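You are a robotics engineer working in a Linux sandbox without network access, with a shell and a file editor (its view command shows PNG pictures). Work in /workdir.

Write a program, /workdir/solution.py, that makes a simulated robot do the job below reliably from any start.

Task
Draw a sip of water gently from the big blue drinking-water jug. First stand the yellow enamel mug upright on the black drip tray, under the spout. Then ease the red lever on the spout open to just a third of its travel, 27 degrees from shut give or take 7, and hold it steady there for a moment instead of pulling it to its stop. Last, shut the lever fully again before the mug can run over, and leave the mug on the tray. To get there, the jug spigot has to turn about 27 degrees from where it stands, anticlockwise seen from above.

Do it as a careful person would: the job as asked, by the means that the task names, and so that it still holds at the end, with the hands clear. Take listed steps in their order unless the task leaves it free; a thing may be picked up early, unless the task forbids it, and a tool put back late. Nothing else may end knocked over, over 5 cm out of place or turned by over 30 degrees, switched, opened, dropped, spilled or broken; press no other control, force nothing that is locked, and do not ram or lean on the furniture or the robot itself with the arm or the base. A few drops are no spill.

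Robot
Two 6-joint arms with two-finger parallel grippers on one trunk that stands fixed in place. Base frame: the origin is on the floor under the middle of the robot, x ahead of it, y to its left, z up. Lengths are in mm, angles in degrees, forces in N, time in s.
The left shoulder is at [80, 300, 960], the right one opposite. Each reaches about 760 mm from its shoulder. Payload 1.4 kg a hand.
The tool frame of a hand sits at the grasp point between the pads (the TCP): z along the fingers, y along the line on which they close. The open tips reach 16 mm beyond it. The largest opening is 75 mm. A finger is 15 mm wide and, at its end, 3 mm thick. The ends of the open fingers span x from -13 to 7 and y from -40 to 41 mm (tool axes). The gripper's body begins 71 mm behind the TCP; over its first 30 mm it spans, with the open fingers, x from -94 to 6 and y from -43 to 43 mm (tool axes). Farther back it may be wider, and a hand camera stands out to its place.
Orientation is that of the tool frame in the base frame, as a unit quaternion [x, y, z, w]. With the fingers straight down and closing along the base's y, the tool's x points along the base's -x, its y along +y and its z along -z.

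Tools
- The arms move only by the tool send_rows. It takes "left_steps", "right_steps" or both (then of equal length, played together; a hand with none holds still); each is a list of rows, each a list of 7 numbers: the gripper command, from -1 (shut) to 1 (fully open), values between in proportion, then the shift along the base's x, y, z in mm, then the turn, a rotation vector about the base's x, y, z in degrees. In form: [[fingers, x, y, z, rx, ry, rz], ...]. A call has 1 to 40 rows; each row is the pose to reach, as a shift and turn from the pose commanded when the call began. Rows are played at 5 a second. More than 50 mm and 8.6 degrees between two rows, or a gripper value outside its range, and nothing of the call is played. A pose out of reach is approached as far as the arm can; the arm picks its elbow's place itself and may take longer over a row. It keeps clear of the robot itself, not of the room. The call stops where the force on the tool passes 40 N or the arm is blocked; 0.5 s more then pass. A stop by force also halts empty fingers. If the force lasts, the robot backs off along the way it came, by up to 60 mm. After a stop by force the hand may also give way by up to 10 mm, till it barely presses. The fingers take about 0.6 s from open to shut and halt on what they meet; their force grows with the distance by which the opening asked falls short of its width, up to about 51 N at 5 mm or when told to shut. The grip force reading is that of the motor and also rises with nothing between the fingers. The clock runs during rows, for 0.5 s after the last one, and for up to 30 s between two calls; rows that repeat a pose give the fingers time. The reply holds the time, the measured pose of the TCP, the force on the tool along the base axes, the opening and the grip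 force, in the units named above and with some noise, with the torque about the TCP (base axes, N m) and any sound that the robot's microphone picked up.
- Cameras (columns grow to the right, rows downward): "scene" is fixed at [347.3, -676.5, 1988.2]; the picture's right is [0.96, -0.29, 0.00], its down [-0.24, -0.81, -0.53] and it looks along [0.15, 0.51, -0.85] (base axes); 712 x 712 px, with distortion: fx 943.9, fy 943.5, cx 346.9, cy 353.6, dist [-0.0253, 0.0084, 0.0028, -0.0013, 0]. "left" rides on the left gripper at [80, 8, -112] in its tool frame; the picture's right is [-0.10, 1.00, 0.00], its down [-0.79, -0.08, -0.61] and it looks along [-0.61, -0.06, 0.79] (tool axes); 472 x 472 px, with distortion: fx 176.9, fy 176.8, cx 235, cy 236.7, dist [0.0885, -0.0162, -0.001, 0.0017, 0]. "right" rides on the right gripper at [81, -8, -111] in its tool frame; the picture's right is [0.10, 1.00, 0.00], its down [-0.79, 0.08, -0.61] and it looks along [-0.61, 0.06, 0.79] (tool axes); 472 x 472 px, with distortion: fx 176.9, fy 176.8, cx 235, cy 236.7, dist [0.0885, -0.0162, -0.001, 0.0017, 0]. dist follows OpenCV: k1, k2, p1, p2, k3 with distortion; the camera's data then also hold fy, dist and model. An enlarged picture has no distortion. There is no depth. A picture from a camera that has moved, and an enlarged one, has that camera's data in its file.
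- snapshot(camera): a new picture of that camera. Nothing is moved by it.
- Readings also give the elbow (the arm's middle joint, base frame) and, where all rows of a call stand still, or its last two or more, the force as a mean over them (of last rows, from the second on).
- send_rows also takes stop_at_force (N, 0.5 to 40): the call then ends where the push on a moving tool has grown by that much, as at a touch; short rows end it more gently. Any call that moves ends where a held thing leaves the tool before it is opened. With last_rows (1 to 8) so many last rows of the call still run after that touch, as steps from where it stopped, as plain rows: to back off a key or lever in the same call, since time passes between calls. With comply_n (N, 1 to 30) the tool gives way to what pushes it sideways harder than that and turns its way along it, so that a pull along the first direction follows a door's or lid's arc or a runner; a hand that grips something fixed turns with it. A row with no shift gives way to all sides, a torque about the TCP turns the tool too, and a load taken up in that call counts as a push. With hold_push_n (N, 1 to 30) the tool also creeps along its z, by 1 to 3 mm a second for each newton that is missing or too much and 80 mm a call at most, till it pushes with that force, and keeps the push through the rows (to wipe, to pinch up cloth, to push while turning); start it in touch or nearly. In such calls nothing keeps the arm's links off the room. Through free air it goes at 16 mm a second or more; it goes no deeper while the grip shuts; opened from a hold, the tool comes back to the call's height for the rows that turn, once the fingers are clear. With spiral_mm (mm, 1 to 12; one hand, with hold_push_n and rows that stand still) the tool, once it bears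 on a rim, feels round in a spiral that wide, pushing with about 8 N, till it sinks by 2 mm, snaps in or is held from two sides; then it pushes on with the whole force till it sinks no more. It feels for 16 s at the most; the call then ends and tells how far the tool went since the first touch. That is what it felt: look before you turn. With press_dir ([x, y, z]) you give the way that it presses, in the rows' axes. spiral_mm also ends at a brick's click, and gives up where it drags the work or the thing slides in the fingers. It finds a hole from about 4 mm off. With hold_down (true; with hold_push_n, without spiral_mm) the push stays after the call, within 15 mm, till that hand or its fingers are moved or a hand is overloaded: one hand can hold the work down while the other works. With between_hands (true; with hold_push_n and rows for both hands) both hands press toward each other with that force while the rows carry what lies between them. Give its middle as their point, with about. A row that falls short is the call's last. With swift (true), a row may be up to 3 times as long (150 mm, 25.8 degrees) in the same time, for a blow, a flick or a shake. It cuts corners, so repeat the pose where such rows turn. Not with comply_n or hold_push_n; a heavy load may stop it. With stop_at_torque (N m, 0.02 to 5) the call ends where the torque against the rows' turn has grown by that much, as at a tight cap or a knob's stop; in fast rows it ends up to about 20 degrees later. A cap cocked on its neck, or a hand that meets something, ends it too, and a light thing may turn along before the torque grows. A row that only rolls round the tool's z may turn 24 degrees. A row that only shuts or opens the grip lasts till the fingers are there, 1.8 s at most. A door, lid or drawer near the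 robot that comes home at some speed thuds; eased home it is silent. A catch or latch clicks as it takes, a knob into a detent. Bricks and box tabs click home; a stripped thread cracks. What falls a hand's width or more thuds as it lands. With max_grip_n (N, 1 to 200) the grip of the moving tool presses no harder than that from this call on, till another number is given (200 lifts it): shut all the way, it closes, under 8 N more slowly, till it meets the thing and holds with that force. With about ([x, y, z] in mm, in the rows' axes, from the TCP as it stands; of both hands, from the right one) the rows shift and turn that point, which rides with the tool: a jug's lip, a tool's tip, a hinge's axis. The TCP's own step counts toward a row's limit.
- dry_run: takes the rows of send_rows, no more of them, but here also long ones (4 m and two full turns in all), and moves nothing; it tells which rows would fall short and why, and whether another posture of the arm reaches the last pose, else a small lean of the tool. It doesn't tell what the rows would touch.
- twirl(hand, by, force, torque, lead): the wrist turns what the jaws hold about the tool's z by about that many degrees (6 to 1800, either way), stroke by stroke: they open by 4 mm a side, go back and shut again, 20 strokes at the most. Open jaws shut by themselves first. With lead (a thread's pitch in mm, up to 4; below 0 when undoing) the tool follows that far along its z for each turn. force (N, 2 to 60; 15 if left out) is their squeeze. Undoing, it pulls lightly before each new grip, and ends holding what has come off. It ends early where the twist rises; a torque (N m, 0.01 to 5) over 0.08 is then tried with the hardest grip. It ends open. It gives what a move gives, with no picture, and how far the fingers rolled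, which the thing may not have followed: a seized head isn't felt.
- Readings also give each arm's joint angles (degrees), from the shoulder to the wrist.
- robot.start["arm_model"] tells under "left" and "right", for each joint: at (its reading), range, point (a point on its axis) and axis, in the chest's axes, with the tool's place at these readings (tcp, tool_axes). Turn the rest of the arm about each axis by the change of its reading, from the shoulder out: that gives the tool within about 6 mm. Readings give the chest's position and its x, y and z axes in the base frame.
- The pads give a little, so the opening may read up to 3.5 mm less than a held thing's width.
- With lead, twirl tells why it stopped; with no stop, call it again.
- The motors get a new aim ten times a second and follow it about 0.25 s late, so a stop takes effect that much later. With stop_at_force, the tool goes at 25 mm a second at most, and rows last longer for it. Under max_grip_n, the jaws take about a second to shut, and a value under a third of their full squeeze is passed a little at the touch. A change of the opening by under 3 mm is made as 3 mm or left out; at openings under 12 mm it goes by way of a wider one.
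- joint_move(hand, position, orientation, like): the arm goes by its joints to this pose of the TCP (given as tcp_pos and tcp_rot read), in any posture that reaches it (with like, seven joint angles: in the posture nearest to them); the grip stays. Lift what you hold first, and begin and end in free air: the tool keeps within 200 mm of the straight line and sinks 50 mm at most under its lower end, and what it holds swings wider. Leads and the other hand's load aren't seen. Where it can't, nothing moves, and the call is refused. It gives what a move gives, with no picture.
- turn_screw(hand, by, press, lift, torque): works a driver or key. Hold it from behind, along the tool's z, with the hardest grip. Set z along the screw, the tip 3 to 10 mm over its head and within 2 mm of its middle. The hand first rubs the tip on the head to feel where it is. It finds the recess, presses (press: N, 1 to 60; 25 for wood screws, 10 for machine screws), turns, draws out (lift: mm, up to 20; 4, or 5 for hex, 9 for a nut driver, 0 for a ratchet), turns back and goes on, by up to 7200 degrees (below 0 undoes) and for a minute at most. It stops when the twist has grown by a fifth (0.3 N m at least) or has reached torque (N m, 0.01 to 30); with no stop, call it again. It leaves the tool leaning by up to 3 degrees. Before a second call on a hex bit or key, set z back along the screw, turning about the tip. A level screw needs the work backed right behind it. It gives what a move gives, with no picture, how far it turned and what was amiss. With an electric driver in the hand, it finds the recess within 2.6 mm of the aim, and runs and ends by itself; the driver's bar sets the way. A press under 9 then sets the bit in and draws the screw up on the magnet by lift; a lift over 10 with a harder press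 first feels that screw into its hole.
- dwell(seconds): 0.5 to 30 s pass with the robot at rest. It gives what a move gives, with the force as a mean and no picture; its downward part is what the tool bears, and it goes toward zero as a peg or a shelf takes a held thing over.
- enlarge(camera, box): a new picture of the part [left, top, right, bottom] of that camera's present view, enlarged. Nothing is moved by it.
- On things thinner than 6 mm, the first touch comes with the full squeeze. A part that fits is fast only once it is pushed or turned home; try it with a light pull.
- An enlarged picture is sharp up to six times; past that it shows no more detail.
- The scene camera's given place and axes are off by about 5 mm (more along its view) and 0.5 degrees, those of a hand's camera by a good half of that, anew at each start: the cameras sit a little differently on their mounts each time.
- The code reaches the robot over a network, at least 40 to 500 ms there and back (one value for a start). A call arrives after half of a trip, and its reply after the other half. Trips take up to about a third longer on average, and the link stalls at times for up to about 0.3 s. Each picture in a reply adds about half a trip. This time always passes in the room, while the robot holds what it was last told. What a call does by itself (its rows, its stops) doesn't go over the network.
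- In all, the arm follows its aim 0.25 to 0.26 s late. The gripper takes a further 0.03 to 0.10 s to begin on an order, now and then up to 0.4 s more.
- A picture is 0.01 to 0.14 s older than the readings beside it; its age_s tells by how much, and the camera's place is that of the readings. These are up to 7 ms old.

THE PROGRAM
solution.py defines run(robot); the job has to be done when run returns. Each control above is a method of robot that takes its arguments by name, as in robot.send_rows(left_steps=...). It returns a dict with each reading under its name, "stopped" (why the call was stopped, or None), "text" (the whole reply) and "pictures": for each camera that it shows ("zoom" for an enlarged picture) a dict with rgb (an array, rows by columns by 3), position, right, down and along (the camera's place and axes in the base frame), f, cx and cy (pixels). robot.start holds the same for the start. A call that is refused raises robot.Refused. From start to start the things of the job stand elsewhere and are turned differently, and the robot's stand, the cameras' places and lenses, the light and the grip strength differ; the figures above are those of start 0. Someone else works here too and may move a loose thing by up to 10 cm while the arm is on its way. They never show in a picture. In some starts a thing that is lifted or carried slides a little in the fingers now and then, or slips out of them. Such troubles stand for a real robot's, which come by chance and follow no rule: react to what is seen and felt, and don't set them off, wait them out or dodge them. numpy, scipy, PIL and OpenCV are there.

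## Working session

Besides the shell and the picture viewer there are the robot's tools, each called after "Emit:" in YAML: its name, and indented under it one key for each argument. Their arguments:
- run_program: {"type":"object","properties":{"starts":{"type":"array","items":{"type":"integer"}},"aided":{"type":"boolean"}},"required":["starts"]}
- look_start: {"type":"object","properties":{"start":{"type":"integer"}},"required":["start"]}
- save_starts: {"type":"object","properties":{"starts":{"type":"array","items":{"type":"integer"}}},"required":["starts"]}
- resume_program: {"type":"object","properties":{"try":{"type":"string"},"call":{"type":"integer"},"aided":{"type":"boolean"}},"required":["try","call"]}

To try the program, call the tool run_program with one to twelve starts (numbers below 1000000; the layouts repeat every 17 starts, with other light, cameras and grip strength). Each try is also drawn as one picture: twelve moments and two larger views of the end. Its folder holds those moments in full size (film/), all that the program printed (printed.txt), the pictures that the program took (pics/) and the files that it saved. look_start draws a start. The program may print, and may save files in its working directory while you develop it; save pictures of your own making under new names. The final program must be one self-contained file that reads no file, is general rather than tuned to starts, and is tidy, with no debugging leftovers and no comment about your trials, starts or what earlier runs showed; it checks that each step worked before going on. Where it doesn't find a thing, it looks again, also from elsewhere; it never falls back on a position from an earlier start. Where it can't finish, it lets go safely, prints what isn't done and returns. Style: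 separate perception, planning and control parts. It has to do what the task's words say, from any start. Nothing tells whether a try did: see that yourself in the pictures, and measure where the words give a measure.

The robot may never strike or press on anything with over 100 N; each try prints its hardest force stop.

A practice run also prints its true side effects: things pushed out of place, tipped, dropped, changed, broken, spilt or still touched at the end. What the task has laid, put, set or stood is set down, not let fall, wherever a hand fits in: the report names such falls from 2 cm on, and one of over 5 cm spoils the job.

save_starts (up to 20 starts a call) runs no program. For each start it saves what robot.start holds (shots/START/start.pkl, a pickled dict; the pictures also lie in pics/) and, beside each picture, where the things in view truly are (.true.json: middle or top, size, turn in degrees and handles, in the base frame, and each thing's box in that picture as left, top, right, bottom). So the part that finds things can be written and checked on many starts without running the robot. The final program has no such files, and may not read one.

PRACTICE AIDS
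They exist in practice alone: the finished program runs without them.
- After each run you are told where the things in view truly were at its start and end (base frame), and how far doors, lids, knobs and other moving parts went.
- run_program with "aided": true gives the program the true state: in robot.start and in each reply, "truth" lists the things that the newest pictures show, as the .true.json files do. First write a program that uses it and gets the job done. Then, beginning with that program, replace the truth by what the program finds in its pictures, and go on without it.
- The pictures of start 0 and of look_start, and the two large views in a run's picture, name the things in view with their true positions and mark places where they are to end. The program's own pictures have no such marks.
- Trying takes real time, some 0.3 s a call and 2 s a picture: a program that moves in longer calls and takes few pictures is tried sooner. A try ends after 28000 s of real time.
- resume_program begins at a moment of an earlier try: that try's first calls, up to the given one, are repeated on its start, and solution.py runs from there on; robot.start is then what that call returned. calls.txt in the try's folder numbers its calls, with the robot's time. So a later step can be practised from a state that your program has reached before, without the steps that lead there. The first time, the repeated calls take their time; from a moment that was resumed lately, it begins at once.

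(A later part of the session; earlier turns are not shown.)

```bash
cd /workdir; ls; cat build.sh; wc -l src/*; cat src/10_head.py src/20_perception.py
```

```text
build.sh
dev
pics
runs
shots
solution.py
src
start0
#!/bin/bash
cd /workdir
python3 - "$@" <<'PY'
import glob,sys
s="\n\n\n".join(open(f).read().strip("\n") for f in sorted(glob.glob("src/*.py")))+"\n"
for extra in sys.argv[1:]: s+=open(f"dev/{extra}.py").read()
compile(s,"solution.py","exec"); open("solution.py","w").write(s); print(len(s.splitlines()),"lines")
PY
   97 src/10_head.py
  350 src/20_perception.py
  276 src/30_planning.py
  107 src/40_control.py
  374 src/50_job.py
 1204 total
"""Draw a sip of water: stand the mug under the spout, ease the lever open, shut it again.

Lengths are in mm and angles in degrees, in the robot's base frame unless stated.
"""
from contextlib import suppress
from dataclasses import dataclass

import cv2
import numpy as np
from scipy.spatial.transform import Rotation

# ----------------------------------------------------------------------------
# The things of the job
# ----------------------------------------------------------------------------
TABLE_Z = 800.0
MUG_RADIUS, MUG_HEIGHT, MUG_BEAD, MUG_FILLET = 40.0, 80.0, 3.5, 3.0
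HANDLE_LINE = np.array([(48, 68), (58, 67), (68, 63), (73, 53), (73, 43), (72, 33),
                        (66, 25), (57, 21), (48, 20)], float)      # radius, height
TRAY_HALF, TRAY_RIM, TRAY_FLOOR = 85.0, 12.0, 4.0
LEVER_HEIGHT = 248.0                       # of its middle, over the table
LEVER_LOW, LEVER_HIGH = np.array([-50.0, -8.0, -6.0]), np.array([5.0, 8.0, 6.0])  # from the pivot
LEVER_MIDDLE = (LEVER_LOW + LEVER_HIGH) / 2
SPOUT_OFFSET = np.array([-10.0, 0.0, 0.0])                                        # from the pivot
SIP_ANGLE = 27.0

UP = np.array([0.0, 0.0, 1.0])


class Setback(Exception):
    """A step did not work; it may be tried again."""


def turn(vector):
    """Rotation matrix of a rotation vector."""
    return Rotation.from_rotvec(vector, degrees=True).as_matrix()


def turn_vector(matrix):
    return Rotation.from_matrix(matrix).as_rotvec(degrees=True)


def heading(angle):
    """Level unit vector(s) at that angle from the x axis."""
    angle = np.radians(angle)
    return np.stack([np.cos(angle), np.sin(angle), np.zeros_like(angle)], axis=-1)


def bearing(vector):
    return np.degrees(np.arctan2(vector[..., 1], vector[..., 0]))


def wrap(angle):
    return (angle + 180.0) % 360.0 - 180.0


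def level(vector):
    return vector * [1.0, 1.0, 0.0]


@dataclass
class Pose:
    p: np.ndarray
    R: np.ndarray

    @staticmethod
    def upright(position, yaw=0.0):
        return Pose(np.asarray(position, float), turn(UP * yaw))

    def place(self, local):
        return self.p + np.asarray(local) @ self.R.T

    def local(self, points):
        return (np.asarray(points) - self.p) @ self.R

    def __matmul__(self, inner):
        return Pose(self.place(inner.p), self.R @ inner.R)

    def inverse(self):
        return Pose(-self.p @ self.R, self.R.T)

    def shifted(self, shift):
        return Pose(self.p + shift, self.R)

    def swung(self, centre, angle):
        """This pose turned about the vertical through a point."""
        spin = turn(UP * angle)
        return Pose(centre + spin @ (self.p - centre), spin @ self.R)

    @property
    def yaw(self):
        return float(bearing(self.R[:, 0]))

    @property
    def lean(self):
        return float(np.degrees(np.arccos(np.clip(self.R[2, 2], -1.0, 1.0))))


# ----------------------------------------------------------------------------
# Perception
# ----------------------------------------------------------------------------
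class View:
    """A picture with its camera."""

    def __init__(self, picture):
        axes = np.array([picture["right"], picture["down"], picture["along"]], float).T
        self.pose = Pose(np.asarray(picture["position"], float), Rotation.from_matrix(axes).as_matrix())
        self.focal = np.array([picture["f"], picture.get("fy", picture["f"])], float)
        self.centre = np.array([picture["cx"], picture["cy"]], float)
        self.dist = np.asarray(picture.get("dist", np.zeros(5)), float)
        self.rgb = np.asarray(picture["rgb"], np.uint8)
        self.r, self.g, self.b = cv2.split(cv2.GaussianBlur(self.rgb.astype(np.float32), (0, 0), 0.7))

    def project(self, points):
        """Pixels of points; far outside the picture for those that the lens cannot see."""
        seen = self.pose.local(points)
        depth = np.maximum(seen[..., 2], 1e-3)
        x, y = seen[..., 0] / depth, seen[..., 1] / depth
        r2 = x * x + y * y
        k1, k2, p1, p2, k3 = self.dist
        radial = 1 + r2 * (k1 + r2 * (k2 + r2 * k3))
        bent = np.stack([x * radial + 2 * p1 * x * y + p2 * (r2 + 2 * x * x),
                         y * radial + 2 * p2 * x * y + p1 * (r2 + 2 * y * y)], axis=-1)
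        return np.where((r2 < 4.0)[..., None], bent * self.focal + self.centre, -1e4)

    def rays(self, pixels):
        matrix = np.eye(3)
        matrix[[0, 1], [0, 1]], matrix[:2, 2] = self.focal, self.centre
        flat = cv2.undistortPoints(np.asarray(pixels, float).reshape(-1, 1, 2), matrix, self.dist)[:, 0]
        rays = np.c_[flat, np.ones(len(flat))] @ self.pose.R.T
        return rays / np.linalg.norm(rays, axis=1, keepdims=True)

    def at_height(self, pixel, z):
        """Where the ray of a pixel meets a level plane, or None."""
        ray = self.rays(pixel)[0]
        reach = (z - self.pose.p[2]) / ray[2] if abs(ray[2]) > 1e-3 else -1.0
        return self.pose.p + reach * ray if reach > 0 else None

    def scale(self, point):
        """Pixels per mm at a point."""
        return self.focal[0] / max(self.pose.local(point)[2], 1.0)

    def inside(self, pixels):
        return np.all((pixels >= 1) & (pixels <= np.array(self.r.shape[::-1]) - 2), axis=-1)

    def read(self, field, pixels):
        """Values of a map at pixels."""
        flat = pixels.reshape(-1, 2).astype(np.float32)
        grid = np.resize(flat, (len(flat) // 1024 + 1, 1024, 2))
        values = cv2.remap(field, grid, None, cv2.INTER_LINEAR, borderMode=cv2.BORDER_REPLICATE)
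        return values.ravel()[:len(flat)].reshape(pixels.shape[:-1])

    def share(self, field, points):
        """Mean of a map over points (last but one axis); what lies outside counts as 0."""
        pixels = self.project(points)
        return (self.read(field, pixels) * self.inside(pixels)).mean(axis=-1)

    def yellowness(self):
        return self.g - self.b

    def yellow(self):
        strength = ramp((self.g - self.b) / (self.g + self.b + 12), 0.38, 0.56)
        return strength * ramp(self.g / (self.r + 1), 0.58, 0.68) * ramp(self.r / (self.g + 1), 0.9, 1.0)

    def red(self):
        return ramp((self.r - np.maximum(self.g, self.b)) / (self.r + 15), 0.3, 0.45) \
            * ramp((self.b + 12) / (self.g + 12), 0.6, 0.75)

    def blue(self):
        return ramp((self.b - self.r) / (self.b + 15), 0.15, 0.35)

    def not_blue(self):
        return np.minimum(self.r - self.b, 10.0)

    def black(self):
        return ramp((self.b + 8) / (self.r + 8), 0.66, 0.8) * ramp(-self.g, -130, -100)


def ramp(values, low, high):
    return np.clip((values - low) / (high - low), 0.0, 1.0).astype(np.float32)


@dataclass
class Sighting:
    pose: Pose
    support: float          # share of the outline that lies on an edge of the picture


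def best_of(sightings, least_support):
    return max((seen for seen in sightings if seen and seen.support > least_support),
               key=lambda seen: seen.support, default=None)


def trace(corners, closed=True, spacing=2.0):
    """Points along a polyline, and the direction of travel at each."""
    corners = np.asarray(corners, float)
    if closed:
        corners = np.vstack([corners, corners[:1]])
    legs = np.diff(corners, axis=0)
    ends = np.r_[0.0, np.cumsum(np.linalg.norm(legs, axis=1))]
    marks = np.arange(spacing / 2, ends[-1], spacing)
    leg = np.searchsorted(ends, marks, side="right") - 1
    along = legs[leg] / np.diff(ends)[leg, None]
    return corners[leg] + along * (marks - ends[leg])[:, None], along


def box_outline(low, high, rounding):
    """Outline function of a box with rounded edges."""
    signs = np.array([(x, y, z) for x in (-1, 1) for y in (-1, 1) for z in (-1, 1)], float)
    core = (low + high) / 2 + signs * ((high - low) / 2 - rounding)
    bulges = np.array([(1, 0, 0), (0, 1, 0), (0, 0, 1), (1, 1, 0), (1, 0, 1), (0, 1, 1), (1, 1, 1)], float)
    bulges *= rounding / np.linalg.norm(bulges, axis=1, keepdims=True)
    vertices = (core[:, None] + signs[:, None] * bulges).reshape(-1, 3)

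    def outline(eye):
        ahead = (low + high) / 2 - eye
        axes = Rotation.align_vectors([ahead], [UP])[0].as_matrix()
        seen = (vertices - eye) @ axes
        hull = cv2.convexHull((1e3 * seen[:, :2] / seen[:, 2:]).astype(np.float32), returnPoints=False)
        return trace(vertices[hull[:, 0]], spacing=float(np.max(high - low)) / 40)
    return outline


def mug_outline(eye):
    """Border of the yellow wall that faces the eye."""
    half = np.degrees(np.arccos(min(MUG_RADIUS / np.linalg.norm(eye[:2]), 0.9)))
    out = heading(bearing(eye) + np.linspace(-half, half, 25))
    dip = np.arctan2(out @ eye - MUG_RADIUS, max(eye[2] - MUG_FILLET, 1.0))[:, None]
    foot = (MUG_RADIUS - MUG_FILLET * (1 - np.cos(dip))) * out + MUG_FILLET * (1 - np.sin(dip)) * UP
    return trace(np.vstack([foot[::-1], MUG_RADIUS * out + UP * (MUG_HEIGHT - MUG_BEAD)]), spacing=3.0)


FINGER_EDGE = np.array([(-24, 0, -12), (-17, 0, -1), (-7, 0, 12.5), (0, 0, 15.5), (7, 0, 16), (7, 2.3, 16),
                        (8.6, 3.8, 0), (10.2, 6, -16), (12, 10, -34)], float)


def fingers_outline(opening):
    """Outline function of both fingers' ends, in the tool frame."""
    edge = FINGER_EDGE + [0.0, opening / 2, 0.0]
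    points, along = trace(edge, closed=False, spacing=1.0)
    mirror = np.array([1.0, -1.0, 1.0])
    both = np.vstack([points, points * mirror]), np.vstack([along, -along * mirror])
    return lambda eye: both


lever_outline = box_outline(LEVER_LOW, LEVER_HIGH, 2.5)
tray_outline = box_outline(np.array([-TRAY_HALF, -TRAY_HALF, 0.0]),
                           np.array([TRAY_HALF, TRAY_HALF, TRAY_RIM]), 2.0)


def find_edges(view, field, pixels, normals, reach):
    """Offset along each normal to the steepest fall of the map, and how steep that is."""
    offsets = np.arange(-np.ceil(reach) - 2, np.ceil(reach) + 2.1, 0.5)
    profile = view.read(field, pixels[:, None] + normals[:, None] * offsets[:, None])
    fall, offsets = profile[:, :-6] - profile[:, 6:], offsets[3:-3]
    best = np.argmax(fall * np.exp(-0.5 * (offsets / reach) ** 2), axis=1).clip(1, len(offsets) - 2)
    before, peak, after = (fall[np.arange(len(fall)), best + k] for k in (-1, 0, 1))
    refine = np.clip((after - before) / np.maximum(2 * (2 * peak - before - after), 1e-6), -1, 1)
    return offsets[best] + 0.5 * refine, peak * view.inside(pixels)


def fit_outline(view, field, outline, guess, spread, reach, contrast):
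    """Move a body till its outline lies where the map falls off.

    outline(eye) gives points and directions that run clockwise round the body as seen from the
    eye, in the body's frame. spread tells how far the guess may be off: shifts along x, y, z,
    then turns about them. reach is the first search distance in mm.
    """
    spread = np.asarray(spread, float)

    def posed(change):
        return Pose(guess.p + change[:3] * spread[:3], turn(change[3:] * spread[3:]) @ guess.R)

    change, support = np.zeros(6), 0.0
    scale = view.scale(guess.p)
    slack = max(0.7, 0.5 * scale)
    for search in np.geomspace(max(reach * scale, 3 * slack), 3 * slack, 7):
        pose = posed(change)
        points, along = outline(pose.local(view.pose.p))
        pixels = view.project(pose.place(points))
        travel = view.project(pose.place(points + 0.1 * along)) - pixels
        length = np.linalg.norm(travel, axis=1)
        normals = travel[:, ::-1] * [1, -1] / np.maximum(length, 1e-9)[:, None]
        offsets, steepness = find_edges(view, field, pixels, normals, search)
        size = length * view.inside(pixels)
        if size.sum() < 1e-6:
            return Sighting(guess, 0.0)
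        weight = ramp(steepness, contrast / 2, contrast * 1.5) * size / size.mean()

        def misses(trial):
            return np.sum((view.project(posed(trial).place(points)) - pixels) * normals, axis=1) - offsets

        slopes = np.stack([(misses(change + 0.01 * unit) + offsets) / 0.01 for unit in np.eye(6)], axis=1)
        step = np.zeros(6)
        for width in np.geomspace(search, max(search / 4, slack), 5):
            trust = weight / (1 + ((slopes @ step - offsets) / width) ** 2) ** 2 / (4 * width ** 2)
            step = np.linalg.solve(slopes.T @ (slopes * trust[:, None]) + np.eye(6),
                                   slopes.T @ (trust * offsets) - change)
        change = change + step
        agree = (np.abs(misses(change)) < 2 * slack) & (steepness > contrast)
        support = float(np.sum(size * agree) / max(length.sum(), 1e-9))
    return Sighting(posed(change), support)


def grid_around(centre, radius, step, heights=(0.0,)):
    marks = np.arange(-radius, radius + 1e-6, step)
    return centre + np.stack(np.meshgrid(marks, marks, heights), axis=-1).reshape(-1, 3)


def best_apart(places, scores, count, gap):
    """The best-scoring places that lie at least a gap apart."""
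    scores, chosen = scores.copy(), []
    while len(chosen) < count and scores.max() > 0.08:
        chosen.append(places[scores.argmax()])
        scores[np.linalg.norm(places - chosen[-1], axis=1) < gap] = -1.0
    return chosen


def mug_likeness(view, feet):
    """For each foot point: how far an upright mug there has a yellow wall with an edge all round."""
    towards = level(view.pose.p - feet)
    half = np.degrees(np.arccos(MUG_RADIUS / np.maximum(np.linalg.norm(towards, axis=1), MUG_RADIUS)))

    def points(marks):
        radius, round_to, height = np.array(marks, float).T
        out = heading(bearing(towards)[:, None] + half[:, None] * round_to)
        return feet[:, None] + radius[:, None] * out + height[:, None] * UP

    def border(margin):
        sides = [(MUG_RADIUS + margin, side, h) for side in (-1, 1) for h in (12, 30, 48, 66)]
        ends = [(MUG_RADIUS, part, h) for part in (-0.5, 0, 0.5) for h in (-margin, MUG_HEIGHT - MUG_BEAD + margin)]
        return view.read(view.yellowness(), view.project(points(sides + ends)))

    wall = points([(MUG_RADIUS, part, h) for part in (-0.55, -0.25, 0, 0.25, 0.55) for h in (10, 28, 46)])
    return view.share(view.yellow(), wall) * ramp(border(-7.0) - border(7.0), 4.0, 50.0).mean(axis=1)


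def mug_front(view, mug, heights):
    """Points of the wall that faces the camera."""
    front = MUG_RADIUS * heading(bearing(mug.local(view.pose.p)) + np.linspace(-55, 55, 15))
    return mug.place(np.vstack([front + UP * height for height in heights]))


def fit_mug(view, guess, spread, reach):
    """The mug's pose near a guess, or None; its origin is the middle of its foot."""
    seen = fit_outline(view, view.yellowness(), mug_outline, guess, spread, reach, contrast=14.0)
    wall = mug_front(view, seen.pose, (8, 20, 32, 44))
    bead = mug_front(view, seen.pose, [MUG_HEIGHT - MUG_BEAD / 2])
    bead_light, wall_light = (np.median(view.read(view.r, view.project(part))) for part in (bead, wall))
    is_mug = seen.support > 0.45 and bead_light < 0.72 * wall_light and view.share(view.yellow(), wall) > 0.45
    return seen if is_mug else None


def find_mug(view, feet, spread, expected=None):
    """The mug at the best of many trial places or where it is expected, or None.

    It is taken to lean further than spread says only where that matches clearly better.
    """
    guesses = [Pose.upright(foot) for foot in best_apart(feet, mug_likeness(view, feet), 5, 25.0)]
    plain, leaning = (best_of([fit_mug(view, guess, doubt, 12.0) for guess in (*guesses, expected) if guess], least)
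                      for doubt, least in ((spread, 0.45), ((*spread[:3], 12, 12, 0), 0.55)))
    return leaning if leaning and (plain is None or leaning.support > plain.support + 0.15) else plain


HANDLE_YAWS = np.arange(-180.0, 180.0, 4.0)


def handle_colour(view, mug, pixels):
    """How far pixels may show the handle: plain yellow, or, where it gleams, of the wall's hue and light."""
    hue = view.yellowness() / np.maximum(view.r - view.b, 10.0)
    wall_hue = np.median(view.read(hue, view.project(mug_front(view, mug, (8, 20, 32)))))
    light = view.g - 0.5 * view.b + 20.0
    ring = 13.0 * view.scale(mug.p) * heading(np.arange(0.0, 360.0, 30.0))[:, :2]
    round_about = np.percentile(view.read(light, pixels[..., None, :] + ring), 40, axis=-1)
    gleam = ramp(view.read(light, pixels) / round_about, 1.1, 1.3) * ramp(view.read(hue, pixels) - wall_hue, -0.2, -0.1)
    return np.maximum(view.read(view.yellow(), pixels), gleam * ramp(view.read(view.yellowness(), pixels), 15, 30))


def handle_evidence(view, mug):
    """For each of HANDLE_YAWS, how well a handle that points there matches the picture."""
    points = mug.p + HANDLE_LINE[:, :1] * heading(HANDLE_YAWS[:, None]) + HANDLE_LINE[:, 1:] * mug.R[:, 2]
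    pixels = view.project(points)
    rims = (MUG_RADIUS + 3.0) * heading(HANDLE_YAWS) + UP * np.array([0.0, MUG_HEIGHT])[:, None, None]
    body = np.zeros(view.r.shape, np.float32)
    corners = np.round(view.project(mug.place(rims.reshape(-1, 3)))).astype(np.int32)
    cv2.fillConvexPoly(body, cv2.convexHull(corners), 1.0)
    telling = view.inside(pixels) & (view.read(body, pixels) < 0.1)
    return np.sum(telling * (handle_colour(view, mug, pixels) - 0.3), axis=1)


def red_blobs(view):
    """Middle pixel and area of each patch of red."""
    _, _, stats, middles = cv2.connectedComponentsWithStats((view.red() > 0.5).astype(np.uint8))
    return [(middle, area) for middle, area in zip(middles[1:], stats[1:, cv2.CC_STAT_AREA]) if area >= 25]


def find_lever(view):
    """The lever in a view from above, or None: a red bar of its size with the blue jug behind it.

    The origin of its pose is the pivot, and it points along -x.
    """
    core = np.array([(x, y, 0.0) for x in np.linspace(LEVER_LOW[0] + 5, -5, 9) for y in (-4, 0, 4)])
    jug = np.array([(x, y, z) for x in (85, 110) for y in (-40, 0, 40) for z in (-20, 20)], float)
    red, blue, found = view.red(), view.blue(), []
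    for pixel, area in red_blobs(view):
        middle = view.at_height(pixel, TABLE_Z + LEVER_HEIGHT)
        if middle is None or not 250 < area / view.scale(middle) ** 2 < 2000 or np.linalg.norm(middle[:2]) > 1100:
            continue
        for yaw in np.arange(-60.0, 61.0, 20.0):
            guess = Pose.upright(middle - heading(yaw) * LEVER_MIDDLE[0], yaw)
            seen = fit_outline(view, view.r - view.g, lever_outline, guess, (8, 8, 0, 0, 0, 15), 8.0, 10.0)
            if view.share(red, seen.pose.place(core)) > 0.5 and view.share(blue, seen.pose.place(jug)) > 0.25:
                found.append(seen)
    return best_of(found, 0.5)


def find_lever_ahead(view, expected, radius):
    """The lever near a pose in a hand's view from below, or None; it shows dark against the jug."""
    marks = np.arange(-radius, radius + 1e-6, 3.0)
    places = expected.place([(0.0, y, z) for y in marks for z in marks])
    border = lever_outline(expected.local(view.pose.p))[0] - LEVER_MIDDLE
    blue = view.blue()
    inner, outer = (view.share(blue, places[:, None] + (LEVER_MIDDLE + size * border) @ expected.R.T)
                    for size in (0.6, 1.4))
    found = [fit_outline(view, view.not_blue(), lever_outline, Pose(place, expected.R), (10, 10, 10, 4, 4, 6), 6.0, 10.0)
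             for place in best_apart(places, outer - inner, 3, 12.0)]
    return best_of(found, 0.5)


def find_fingers(view, tool, opening):
    """How far, in the tool's axes, the fingers show from where they should against the jug, or None."""
    seen = fit_outline(view, view.not_blue(), fingers_outline(opening), tool, (4, 4, 4, 0, 0, 0), 9.0, 10.0)
    return tool.local(seen.pose.p) if seen.support > 0.5 else None


def find_tray(view, expected):
    """The tray within a hand's length of an upright pose, or None."""
    black = view.black()
    square = np.array([(x, y, 0.0) for x in (-1, -0.5, 0, 0.5, 1) for y in (-1, -0.5, 0, 0.5, 1)
                       if max(abs(x), abs(y)) == 1]) @ expected.R.T
    places = grid_around(expected.p, 120.0, 8.0)
    inner, outer = (view.share(black, places[:, None] + square * (TRAY_HALF + d) + UP * 6) for d in (-10, 12))
    nearness = 1e-3 * np.linalg.norm(places - expected.p, axis=1)
    found = [fit_outline(view, black, tray_outline, Pose(place, expected.R), (15, 15, 0, 0, 0, 8), 16.0, 0.3)
             for place in best_apart(places, inner - outer - nearness, 3, 25.0)]
    return best_of(found, 0.3)
```

```bash
cd /workdir; cat src/30_planning.py src/40_control.py
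```

```text
# ----------------------------------------------------------------------------
# Planning
# ----------------------------------------------------------------------------
RIM_TILTS = (68.0, 58.0, 35.0)             # of the fingers, from straight down
RIM_GRIP = (MUG_RADIUS - 2.0, MUG_HEIGHT - 2.0)                     # TCP from the mug's foot: aside, up
RIM_APPROACH = ((85.0, 62.0), (24.0, 26.0))                         # back and up from the grip
HANDLE_GAP = 60.0                          # least angle round the mug between grip and handle
CARRY_HEIGHT = TRAY_RIM + 9.0              # of the mug's lowest point, over the table
LAST_HEIGHT = 8.0                          # the same at the goal, over what it is to stand on
GATE = 50.0                                # the mug goes this last stretch straight along the fingers
LEVER_TILT = 80.0
LEVER_GRIP = 38.0                          # TCP from the pivot
LEVER_APPROACH = (75.0, 36.0)
TRANSIT_HEIGHT = MUG_HEIGHT + 5.0
AZIMUTHS = np.arange(-80.0, 81.0, 5.0)

HAND_BALLS = np.array([(x, side * y, z, radius) for side in (-1, 1) for x, y, z, radius in (
    (-3, 16, 2, 12), (-16, 16, -26, 22), (-30, 14, -50, 26), (-74, 12, -48, 17), (-70, 20, -86, 25),
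    (-18, 20, -86, 25), (-43, 0, -130, 34), (-43, 0, -175, 34), (-43, 0, -215, 34),
    (38, 0, -130, 22), (84, 0, -116, 20))], float)
WRIST_BALL = np.array([-112.0, 0.0, -167.0]), 42.0
FOREARM_RADIUS = 35.0
TURN_ARM = 200.0                           # a turn of the tool counts as its shift at this radius
ROBOT_BEAM = np.array([-90.0, -410.0, 0.0]), np.array([170.0, 410.0, 875.0])
SITE_BOXES = np.array([                    # from the table under the spout; x runs toward the jug
    [(-40, -8, 242), (15, 8, 254)],        # lever
    [(0, -13, 215), (90, 13, 241)],        # pipe
    [(70, -170, 0), (390, 170, 188)],      # stand
    [(-290, 305, 0), (400, 900, 65)],      # whatever lies on the table to either side
    [(-290, -900, 0), (400, -305, 65)]], float)
SITE_POSTS = ((0.0, 12.0, 198.0, 235.0),   # spout: x, radius, lower and upper end
              (225.0, 148.0, 188.0, 700.0))  # jug


def tool_axes(azimuth, tilt):
    """Orientation of a hand that points along an azimuth, raised by a tilt from straight down."""
    return turn(UP * azimuth) @ turn([0.0, -tilt, 0.0]) @ np.diag([-1.0, 1.0, -1.0])


def azimuth_of(tool):
    return float(wrap(bearing(tool.R[:, 1]) - 90.0))


def backed(tool, back, up=0.0):
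    return tool.shifted(up * UP - back * heading(azimuth_of(tool)))


def lever_grip(lever):
    """Pose of a hand that holds the lever from its free end."""
    return Pose(lever.place([-LEVER_GRIP, 0.0, 0.0]), tool_axes(lever.yaw, LEVER_TILT))


def lever_of(site):
    return Pose(site.place(UP * LEVER_HEIGHT - SPOUT_OFFSET), site.R)


def site_of(lever, yaw):
    """The frame of the work: on the table under the spout, with x toward the jug."""
    return Pose.upright(lever.p + turn(UP * yaw) @ SPOUT_OFFSET - UP * LEVER_HEIGHT, yaw)


def handle_nearness(evidence, directions, gap):
    """The chance that the mug's handle points within a gap of each direction."""
    chance = np.exp(3.0 * (evidence - evidence.max()))
    return (np.abs(wrap(np.asarray(directions)[..., None] - HANDLE_YAWS)) < gap) @ chance / chance.sum()


def eased(count):
    """Fractions of a move that starts and ends softly; the largest step is 1.5 / count."""
    part = np.arange(1, count + 1) / count
    return part * part * (3.0 - 2.0 * part)


def straight_line(start, end, step, step_angle):
    shift, spin = end.p - start.p, turn_vector(end.R @ start.R.T)
    count = int(np.ceil(1.5 * max(np.linalg.norm(shift) / step, np.linalg.norm(spin) / step_angle, 0.1)))
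    return [Pose(start.p + part * shift, turn(part * spin) @ start.R) for part in eased(count)]


def shortfall(values, wanted):
    return np.maximum(wanted - values, 0.0)


def box_distance(points, low, high):
    beyond = np.maximum(low - points, points - high)
    return np.linalg.norm(np.maximum(beyond, 0.0), axis=-1) + np.minimum(beyond.max(axis=-1), 0.0)


class Arm:
    """Kinematics of one arm, for many postures at once."""

    def __init__(self, start, name):
        model, chest = start["arm_model"][name], np.asarray(start["chest position"], float)
        self.moving = [index for index, axis in enumerate(model["axis"]) if np.any(axis)]
        self.rest, self.range, points, axes = (np.array(model[key], float)[self.moving]
                                               for key in ("at", "range", "point", "axis"))
        self.points, self.axes = points + chest, axes / np.linalg.norm(axes, axis=1, keepdims=True)
        self.tool = Pose(model["tcp"] + chest, Rotation.from_matrix(np.transpose(model["tool_axes"])).as_matrix())
        self.shoulder = self.points[1]

    def links(self, joints):
        """Turn and shift of each link from its rest."""
        spin, shift, links = np.eye(3)[None], 0.0, []
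        for angles, rest, point, axis in zip(joints.T, self.rest, self.points, self.axes):
            own = turn(np.outer(angles - rest, axis))
            shift = shift + (spin @ (point - own @ point)[..., None])[..., 0]
            spin = spin @ own
            links.append((spin, shift))
        return links

    def tools(self, joints):
        spin, shift = self.links(joints)[-1]
        return [Pose(p, R) for p, R in zip(spin @ self.tool.p + shift, spin @ self.tool.R)]

    def rates(self, links, tcp):
        """Shift and turn of the tool for each joint's turn."""
        return np.stack([np.c_[np.cross(spin @ axis, tcp - spin @ point - shift), TURN_ARM * spin @ axis]
                         for (spin, shift), point, axis in zip(links, self.points, self.axes)], axis=1)

    def solve(self, poses):
        """Joint angles for tool poses, and whether they reach them."""
        goal_p, goal_R = np.array([pose.p for pose in poses]), np.array([pose.R for pose in poses])
        joints = np.tile(self.rest, (len(poses), 1))
        for _ in range(30):
            links = self.links(joints)
            tcp = links[-1][0] @ self.tool.p + links[-1][1]
            twist = turn_vector(goal_R @ (links[-1][0] @ self.tool.R).transpose(0, 2, 1))
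            miss, rates = np.c_[goal_p - tcp, TURN_ARM * np.radians(twist)], self.rates(links, tcp)
            step = np.linalg.solve(rates @ rates.transpose(0, 2, 1) + 100.0 * np.eye(6), rates @ miss[..., None])
            step = np.degrees(step[..., 0])
            step /= np.maximum(np.abs(step).max(axis=1, keepdims=True) / 25.0, 1.0)
            joints = np.clip(joints + step, *self.range.T)
        return joints, np.linalg.norm(miss, axis=1) < 1.0

    def agility(self, joints):
        """Least motion of the tool for a radian of joint motion; zero in a singular posture."""
        links = self.links(joints)
        rates = self.rates(links, links[-1][0] @ self.tool.p + links[-1][1])
        return np.linalg.svd(rates, compute_uv=False)[:, -1]

    def margin(self, joints):
        return np.minimum(joints - self.range[:, 0], self.range[:, 1] - joints).min(axis=-1)

    def balls(self, joints):
        """Centres and radii of balls that stand for the hand, the wrist and the forearm."""
        links = self.links(joints)
        forearm = np.linspace(self.points[2], self.points[3], 5)
        parts = ((5, self.tool.place(HAND_BALLS[:, :3]), HAND_BALLS[:, 3]),
                 (3, self.tool.place([WRIST_BALL[0]]), [WRIST_BALL[1]]),
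                 (2, forearm, [FOREARM_RADIUS] * len(forearm)))
        centres = [points @ links[link][0].transpose(0, 2, 1) + links[link][1][:, None] for link, points, _ in parts]
        return np.concatenate(centres, axis=1), np.concatenate([radii for _, _, radii in parts])

    def aside(self, angle, reach=320.0, height=1020.0, tilt=50.0):
        """A pose near the shoulder, turned outward by an angle."""
        azimuth = angle * np.sign(self.shoulder[1])
        return Pose(level(self.shoulder) + reach * heading(azimuth) + UP * height, tool_axes(azimuth, tilt))


@dataclass
class Transfer:
    """How a hand takes the mug by its rim and where it stands it."""
    cost: float
    side: int               # 1 at the mug's left, -1 at its right
    tilt: float
    pick_azimuth: float
    place_azimuth: float

    def grip(self, mug, azimuth):
        """The hand's pose at the rim; it leans with the mug, but never so that its rear sinks."""
        ahead, aside = heading(azimuth), heading(azimuth + 90.0)
        lean = np.degrees(np.cross(UP, mug.R[:, 2]))
        lean = (lean @ ahead) * ahead + max(lean @ aside, 0.0) * aside
        place = mug.place(self.side * RIM_GRIP[0] * aside + RIM_GRIP[1] * UP)
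        return Pose(place, turn(lean) @ tool_axes(azimuth, self.tilt))

    def stations(self, start, goal, table):
        """Places of the mug's lowest level on its way, each with the hand's azimuth."""
        start, over = (level(place) + UP * (table + CARRY_HEIGHT) for place in (start, goal))
        gate = over - min(GATE, np.linalg.norm(over - start)) * heading(self.place_azimuth)
        swing = self.place_azimuth - self.pick_azimuth
        count = int(np.ceil(max(np.linalg.norm(gate - start) / 50.0, abs(swing) / 15.0, 1.0)))
        way = [(start + part * (gate - start), self.pick_azimuth + part * swing) for part in np.linspace(0, 1, count + 1)]
        return way + [((gate + over) / 2, self.place_azimuth), (goal + UP * LAST_HEIGHT, self.place_azimuth)]


class Planner:
    """Chooses grips and routes for one arm, given the site as that arm has it."""

    def __init__(self, arm, site=None):
        self.arm, self.site = arm, site
        self.table = site.p[2] if site else TABLE_Z

    def clearance(self, joints, height):
        """Least gap between the arm and the room, with the table taken as so much higher."""
        centres, radii = self.arm.balls(joints)
        gaps = [centres[..., 2] - self.table - height, box_distance(centres, *ROBOT_BEAM)]
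        if self.site is not None:
            local = self.site.local(centres)
            gaps += [box_distance(local, low, high) for low, high in SITE_BOXES]
            for x, radius, low, high in SITE_POSTS:
                section = np.stack([np.hypot(local[..., 0] - x, local[..., 1]), local[..., 2]], axis=-1)
                gaps.append(box_distance(section, np.array([-radius, low]), np.array([radius, high])))
        return (np.min(gaps, axis=0) - radii).min(axis=-1)

    def strain(self, poses):
        """How awkward each pose is; infinite where the arm cannot take it."""
        joints, reached = self.arm.solve(poses)
        margin, gap = self.arm.margin(joints), self.clearance(joints, 0.0)
        cost = 0.02 * shortfall(margin, 30.0) ** 2 + 0.03 * shortfall(gap, 22.0) ** 2
        cost += 0.001 * (joints[:, 4] - self.arm.rest[4]) ** 2
        return np.where(reached & (margin > 8.0) & (gap > 2.0), cost, np.inf)

    def lever_strain(self, angles):
        """How awkward it is to come up to the lever and to hold it at these angles."""
        lever = lever_of(self.site)
        grip = lever_grip(lever)
        poses = [backed(grip, back) for back in LEVER_APPROACH] + [grip.swung(lever.p, angle) for angle in angles]
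        joints, reached = self.arm.solve(poses)
        margin = self.arm.margin(joints).min()
        return -margin if reached.all() and margin > 5.0 else np.inf

    def rim_strain(self, transfer, foot):
        """Strain of a grip on a standing mug and of the way to it, for each of AZIMUTHS."""
        grips = [transfer.grip(Pose.upright(foot), azimuth) for azimuth in AZIMUTHS]
        steps = ((0.0, 0.0), (0.0, LAST_HEIGHT), RIM_APPROACH[0])
        strain = self.strain([backed(grip, *step) for grip in grips for step in steps])
        return strain.reshape(len(grips), -1).max(axis=1)

    def transfer(self, foot, handle, goal):
        """The easiest way to move the mug to a goal, or None."""
        options = []
        for side in (1, -1):
            for rank, tilt in enumerate(RIM_TILTS):
                way = Transfer(0.0, side, tilt, 0.0, 0.0)
                in_way, near = (handle_nearness(handle, AZIMUTHS + 90.0 * side, HANDLE_GAP + gap) for gap in (4.0, 18.0))
                picks = np.where(in_way < 0.5, self.rim_strain(way, foot) + 20.0 * in_way + near, np.inf)
                costs = picks[:, None] + self.rim_strain(way, goal) + 0.0005 * (AZIMUTHS[:, None] - AZIMUTHS) ** 2
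                pick, place = np.unravel_index(costs.argmin(), costs.shape)
                way = Transfer(costs.min() + 4.0 * rank, side, tilt, AZIMUTHS[pick], AZIMUTHS[place])
                carried = [way.grip(Pose.upright(station), azimuth)
                           for station, azimuth in way.stations(foot, goal, self.table)]
                if np.isfinite(way.cost) and np.isfinite(self.strain(carried)).all():
                    options.append(way)
        return min(options, key=lambda way: way.cost, default=None)

    def route(self, joints, goal):
        """Tool poses that lead from these joint angles to a goal, above the things on the table."""
        (end,), (reached,) = self.arm.solve([goal])
        if not reached:
            raise Setback("a pose is out of reach")

        def path(bends, parts):
            waves = np.sin(np.pi * np.outer(parts, [1.0, 2.0]))
            return joints + np.outer(parts, end - joints) + waves @ bends

        def cost(bends):
            paths = path(bends, parts)
            flat = paths.reshape(-1, 6)
            trouble = (shortfall(self.clearance(flat, TRANSIT_HEIGHT), 40.0) / 12.0) ** 2 \
                + (shortfall(self.arm.margin(flat), 22.0) / 5.0) ** 2 + (shortfall(self.arm.agility(flat), 50.0) / 8.0) ** 2
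            steps = np.linalg.norm(np.gradient(paths, axis=1), axis=-1)
            return np.sum(steps * (1.0 + trouble.reshape(steps.shape)), axis=1)

        parts, best, chance = np.linspace(0.0, 1.0, 33), np.zeros((2, 6)), np.random.default_rng(0)
        for spread in (16.0, 12.0, 8.0, 6.0, 4.0, 3.0, 2.0):
            trials = best + np.linspace(0.0, spread, 60)[:, None, None] * chance.normal(size=(60, 2, 6)) * [[1.0], [0.5]]
            best = trials[cost(trials).argmin()]
        gaps = self.clearance(path(best, parts), TRANSIT_HEIGHT)
        if gaps.min() < min(gaps[0], gaps[-1], 10.0) - 5.0:
            raise Setback("there is no clear way for the arm")
        tools = self.arm.tools(path(best, parts))
        rows = np.cumsum([0.0] + [max(np.linalg.norm(after.p - before.p) / 36.0,
                                      np.linalg.norm(turn_vector(after.R @ before.R.T)) / 7.0, 1e-3)
                                  for before, after in zip(tools, tools[1:])])
        return self.arm.tools(path(best, np.interp(eased(int(np.ceil(1.5 * rows[-1]))) * rows[-1], rows, parts)))
# ----------------------------------------------------------------------------
# Control
# ----------------------------------------------------------------------------
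BRISK, GENTLE = (30.0, 6.0), (12.0, 3.5)    # most mm and degrees a row
MAX_OPENING, MAX_ROWS, MAX_SKEW = 75.0, 40, 12.0


class Hand:
    """Moves one hand by its readings and takes its pictures."""

    def __init__(self, robot, name):
        self.robot, self.name, self.arm = robot, name, Arm(robot.start, name)
        self.opening = MAX_OPENING
        self.site = None                    # as this hand's readings and camera have it
        self.skew = np.eye(3)               # true tool axes in those that are read
        self.lens_error = np.zeros(3)       # true less given place of the camera, in tool axes
        self.note(robot.start)
        self.mount = self.read.inverse() @ View(robot.start["pictures"][name]).pose

    def note(self, reply):
        self.read = Pose(np.array(reply[self.name + "_tcp_pos"], float),
                         Rotation.from_quat(reply[self.name + "_tcp_rot"]).as_matrix())
        self.joints = np.array(reply[self.name + "_joint angles"], float)[self.arm.moving]
        self.width = reply[self.name + "_width"]
        if reply["stopped"]:
            raise Setback(f"the {self.name} hand was stopped: {reply['stopped']}")

    @property
    def pose(self):
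        return Pose(self.read.p, self.read.R @ self.skew)

    def miss(self, goal):
        """How far the hand is from a pose; a degree counts as a mm."""
        return max(np.linalg.norm(goal.p - self.pose.p), np.linalg.norm(turn_vector(goal.R @ self.pose.R.T)))

    def follow(self, start, poses, **options):
        """Shift and turn the hand as these poses do from start; what it trails by is kept.

        Tells whether the arm could take them all.
        """
        fingers = 2.0 * self.opening / MAX_OPENING - 1.0
        for first in range(0, len(poses), MAX_ROWS):
            batch = poses[first:first + MAX_ROWS]
            rows = [np.r_[fingers, pose.p - start.p, turn_vector(pose.R @ start.R.T)].tolist() for pose in batch]
            reply = self.robot.send_rows(**{self.name + "_steps": rows}, **options)
            self.note(reply)
            if "out of reach" in reply["text"]:
                return False
            start = batch[-1]
        return True

    def move(self, goal, pace=GENTLE, tolerance=2.5, tries=4):
        """Go straight to a pose and make up for what the soft joints fall short."""
        for _ in range(tries):
            if self.miss(goal) < tolerance:
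                return
            self.follow(self.pose, straight_line(self.pose, goal, *pace))
        if self.miss(goal) > tolerance + 15.0:
            raise Setback(f"the {self.name} hand does not get to its place")

    def travel(self, goal, site, opening=MAX_OPENING, tolerance=5.0):
        """Go to a pose through free air."""
        self.opening = opening
        planner, as_read = Planner(self.arm, self.site or site), Pose(goal.p, goal.R @ self.skew.T)
        for _ in range(3):
            start = self.arm.tools(self.joints[None])[0]
            if self.miss(goal) < tolerance or self.follow(start, planner.route(self.joints, as_read)):
                return self.move(goal, BRISK, tolerance, tries=2)
        raise Setback(f"the {self.name} arm cannot follow its route")

    def grip(self, opening, **options):
        self.opening = opening
        self.follow(self.pose, [self.pose] * 3, **options)

    def hold_still(self, seconds):
        self.note(self.robot.dwell(seconds=seconds))

    def view(self, towards=None):
        """A new picture; enlarged three times round a point if one is given."""
        if towards is None:
            view = View(self.robot.snapshot(camera=self.name)["pictures"][self.name])
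        else:
            wide = View(self.robot.start["pictures"][self.name])
            wide.pose = self.pose @ self.mount
            size = np.array(wide.r.shape[::-1])
            corner = np.clip(wide.project(towards) - size / 6, 0, size - size // 3).astype(int)
            box = np.r_[corner, corner + size // 3].tolist()
            view = View(self.robot.enlarge(camera=self.name, box=box)["pictures"]["zoom"])
        self.read = view.pose @ self.mount.inverse()
        view.pose = self.pose @ self.mount.shifted(self.lens_error)
        return view

    def calibrate_camera(self):
        """With the jug ahead: find the camera's true place from where the fingers show."""
        view = self.view(self.pose.place([0.0, 0.0, -5.0]))
        shift = find_fingers(view, self.pose, self.width)
        if shift is not None:
            self.lens_error = self.lens_error - shift

    def calibrate_skew(self, thing):
        """Mend the hand's lean by a thing that is known to stand upright; gives its mended pose."""
        in_hand = self.pose.inverse() @ thing
        mend = turn(0.7 * np.degrees(np.cross(thing.R[:, 2], UP)))
        skew = turn_vector(self.read.R.T @ mend @ self.pose.R)
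        self.skew = turn(skew / max(np.linalg.norm(skew) / MAX_SKEW, 1.0))
        return self.pose @ in_hand
```

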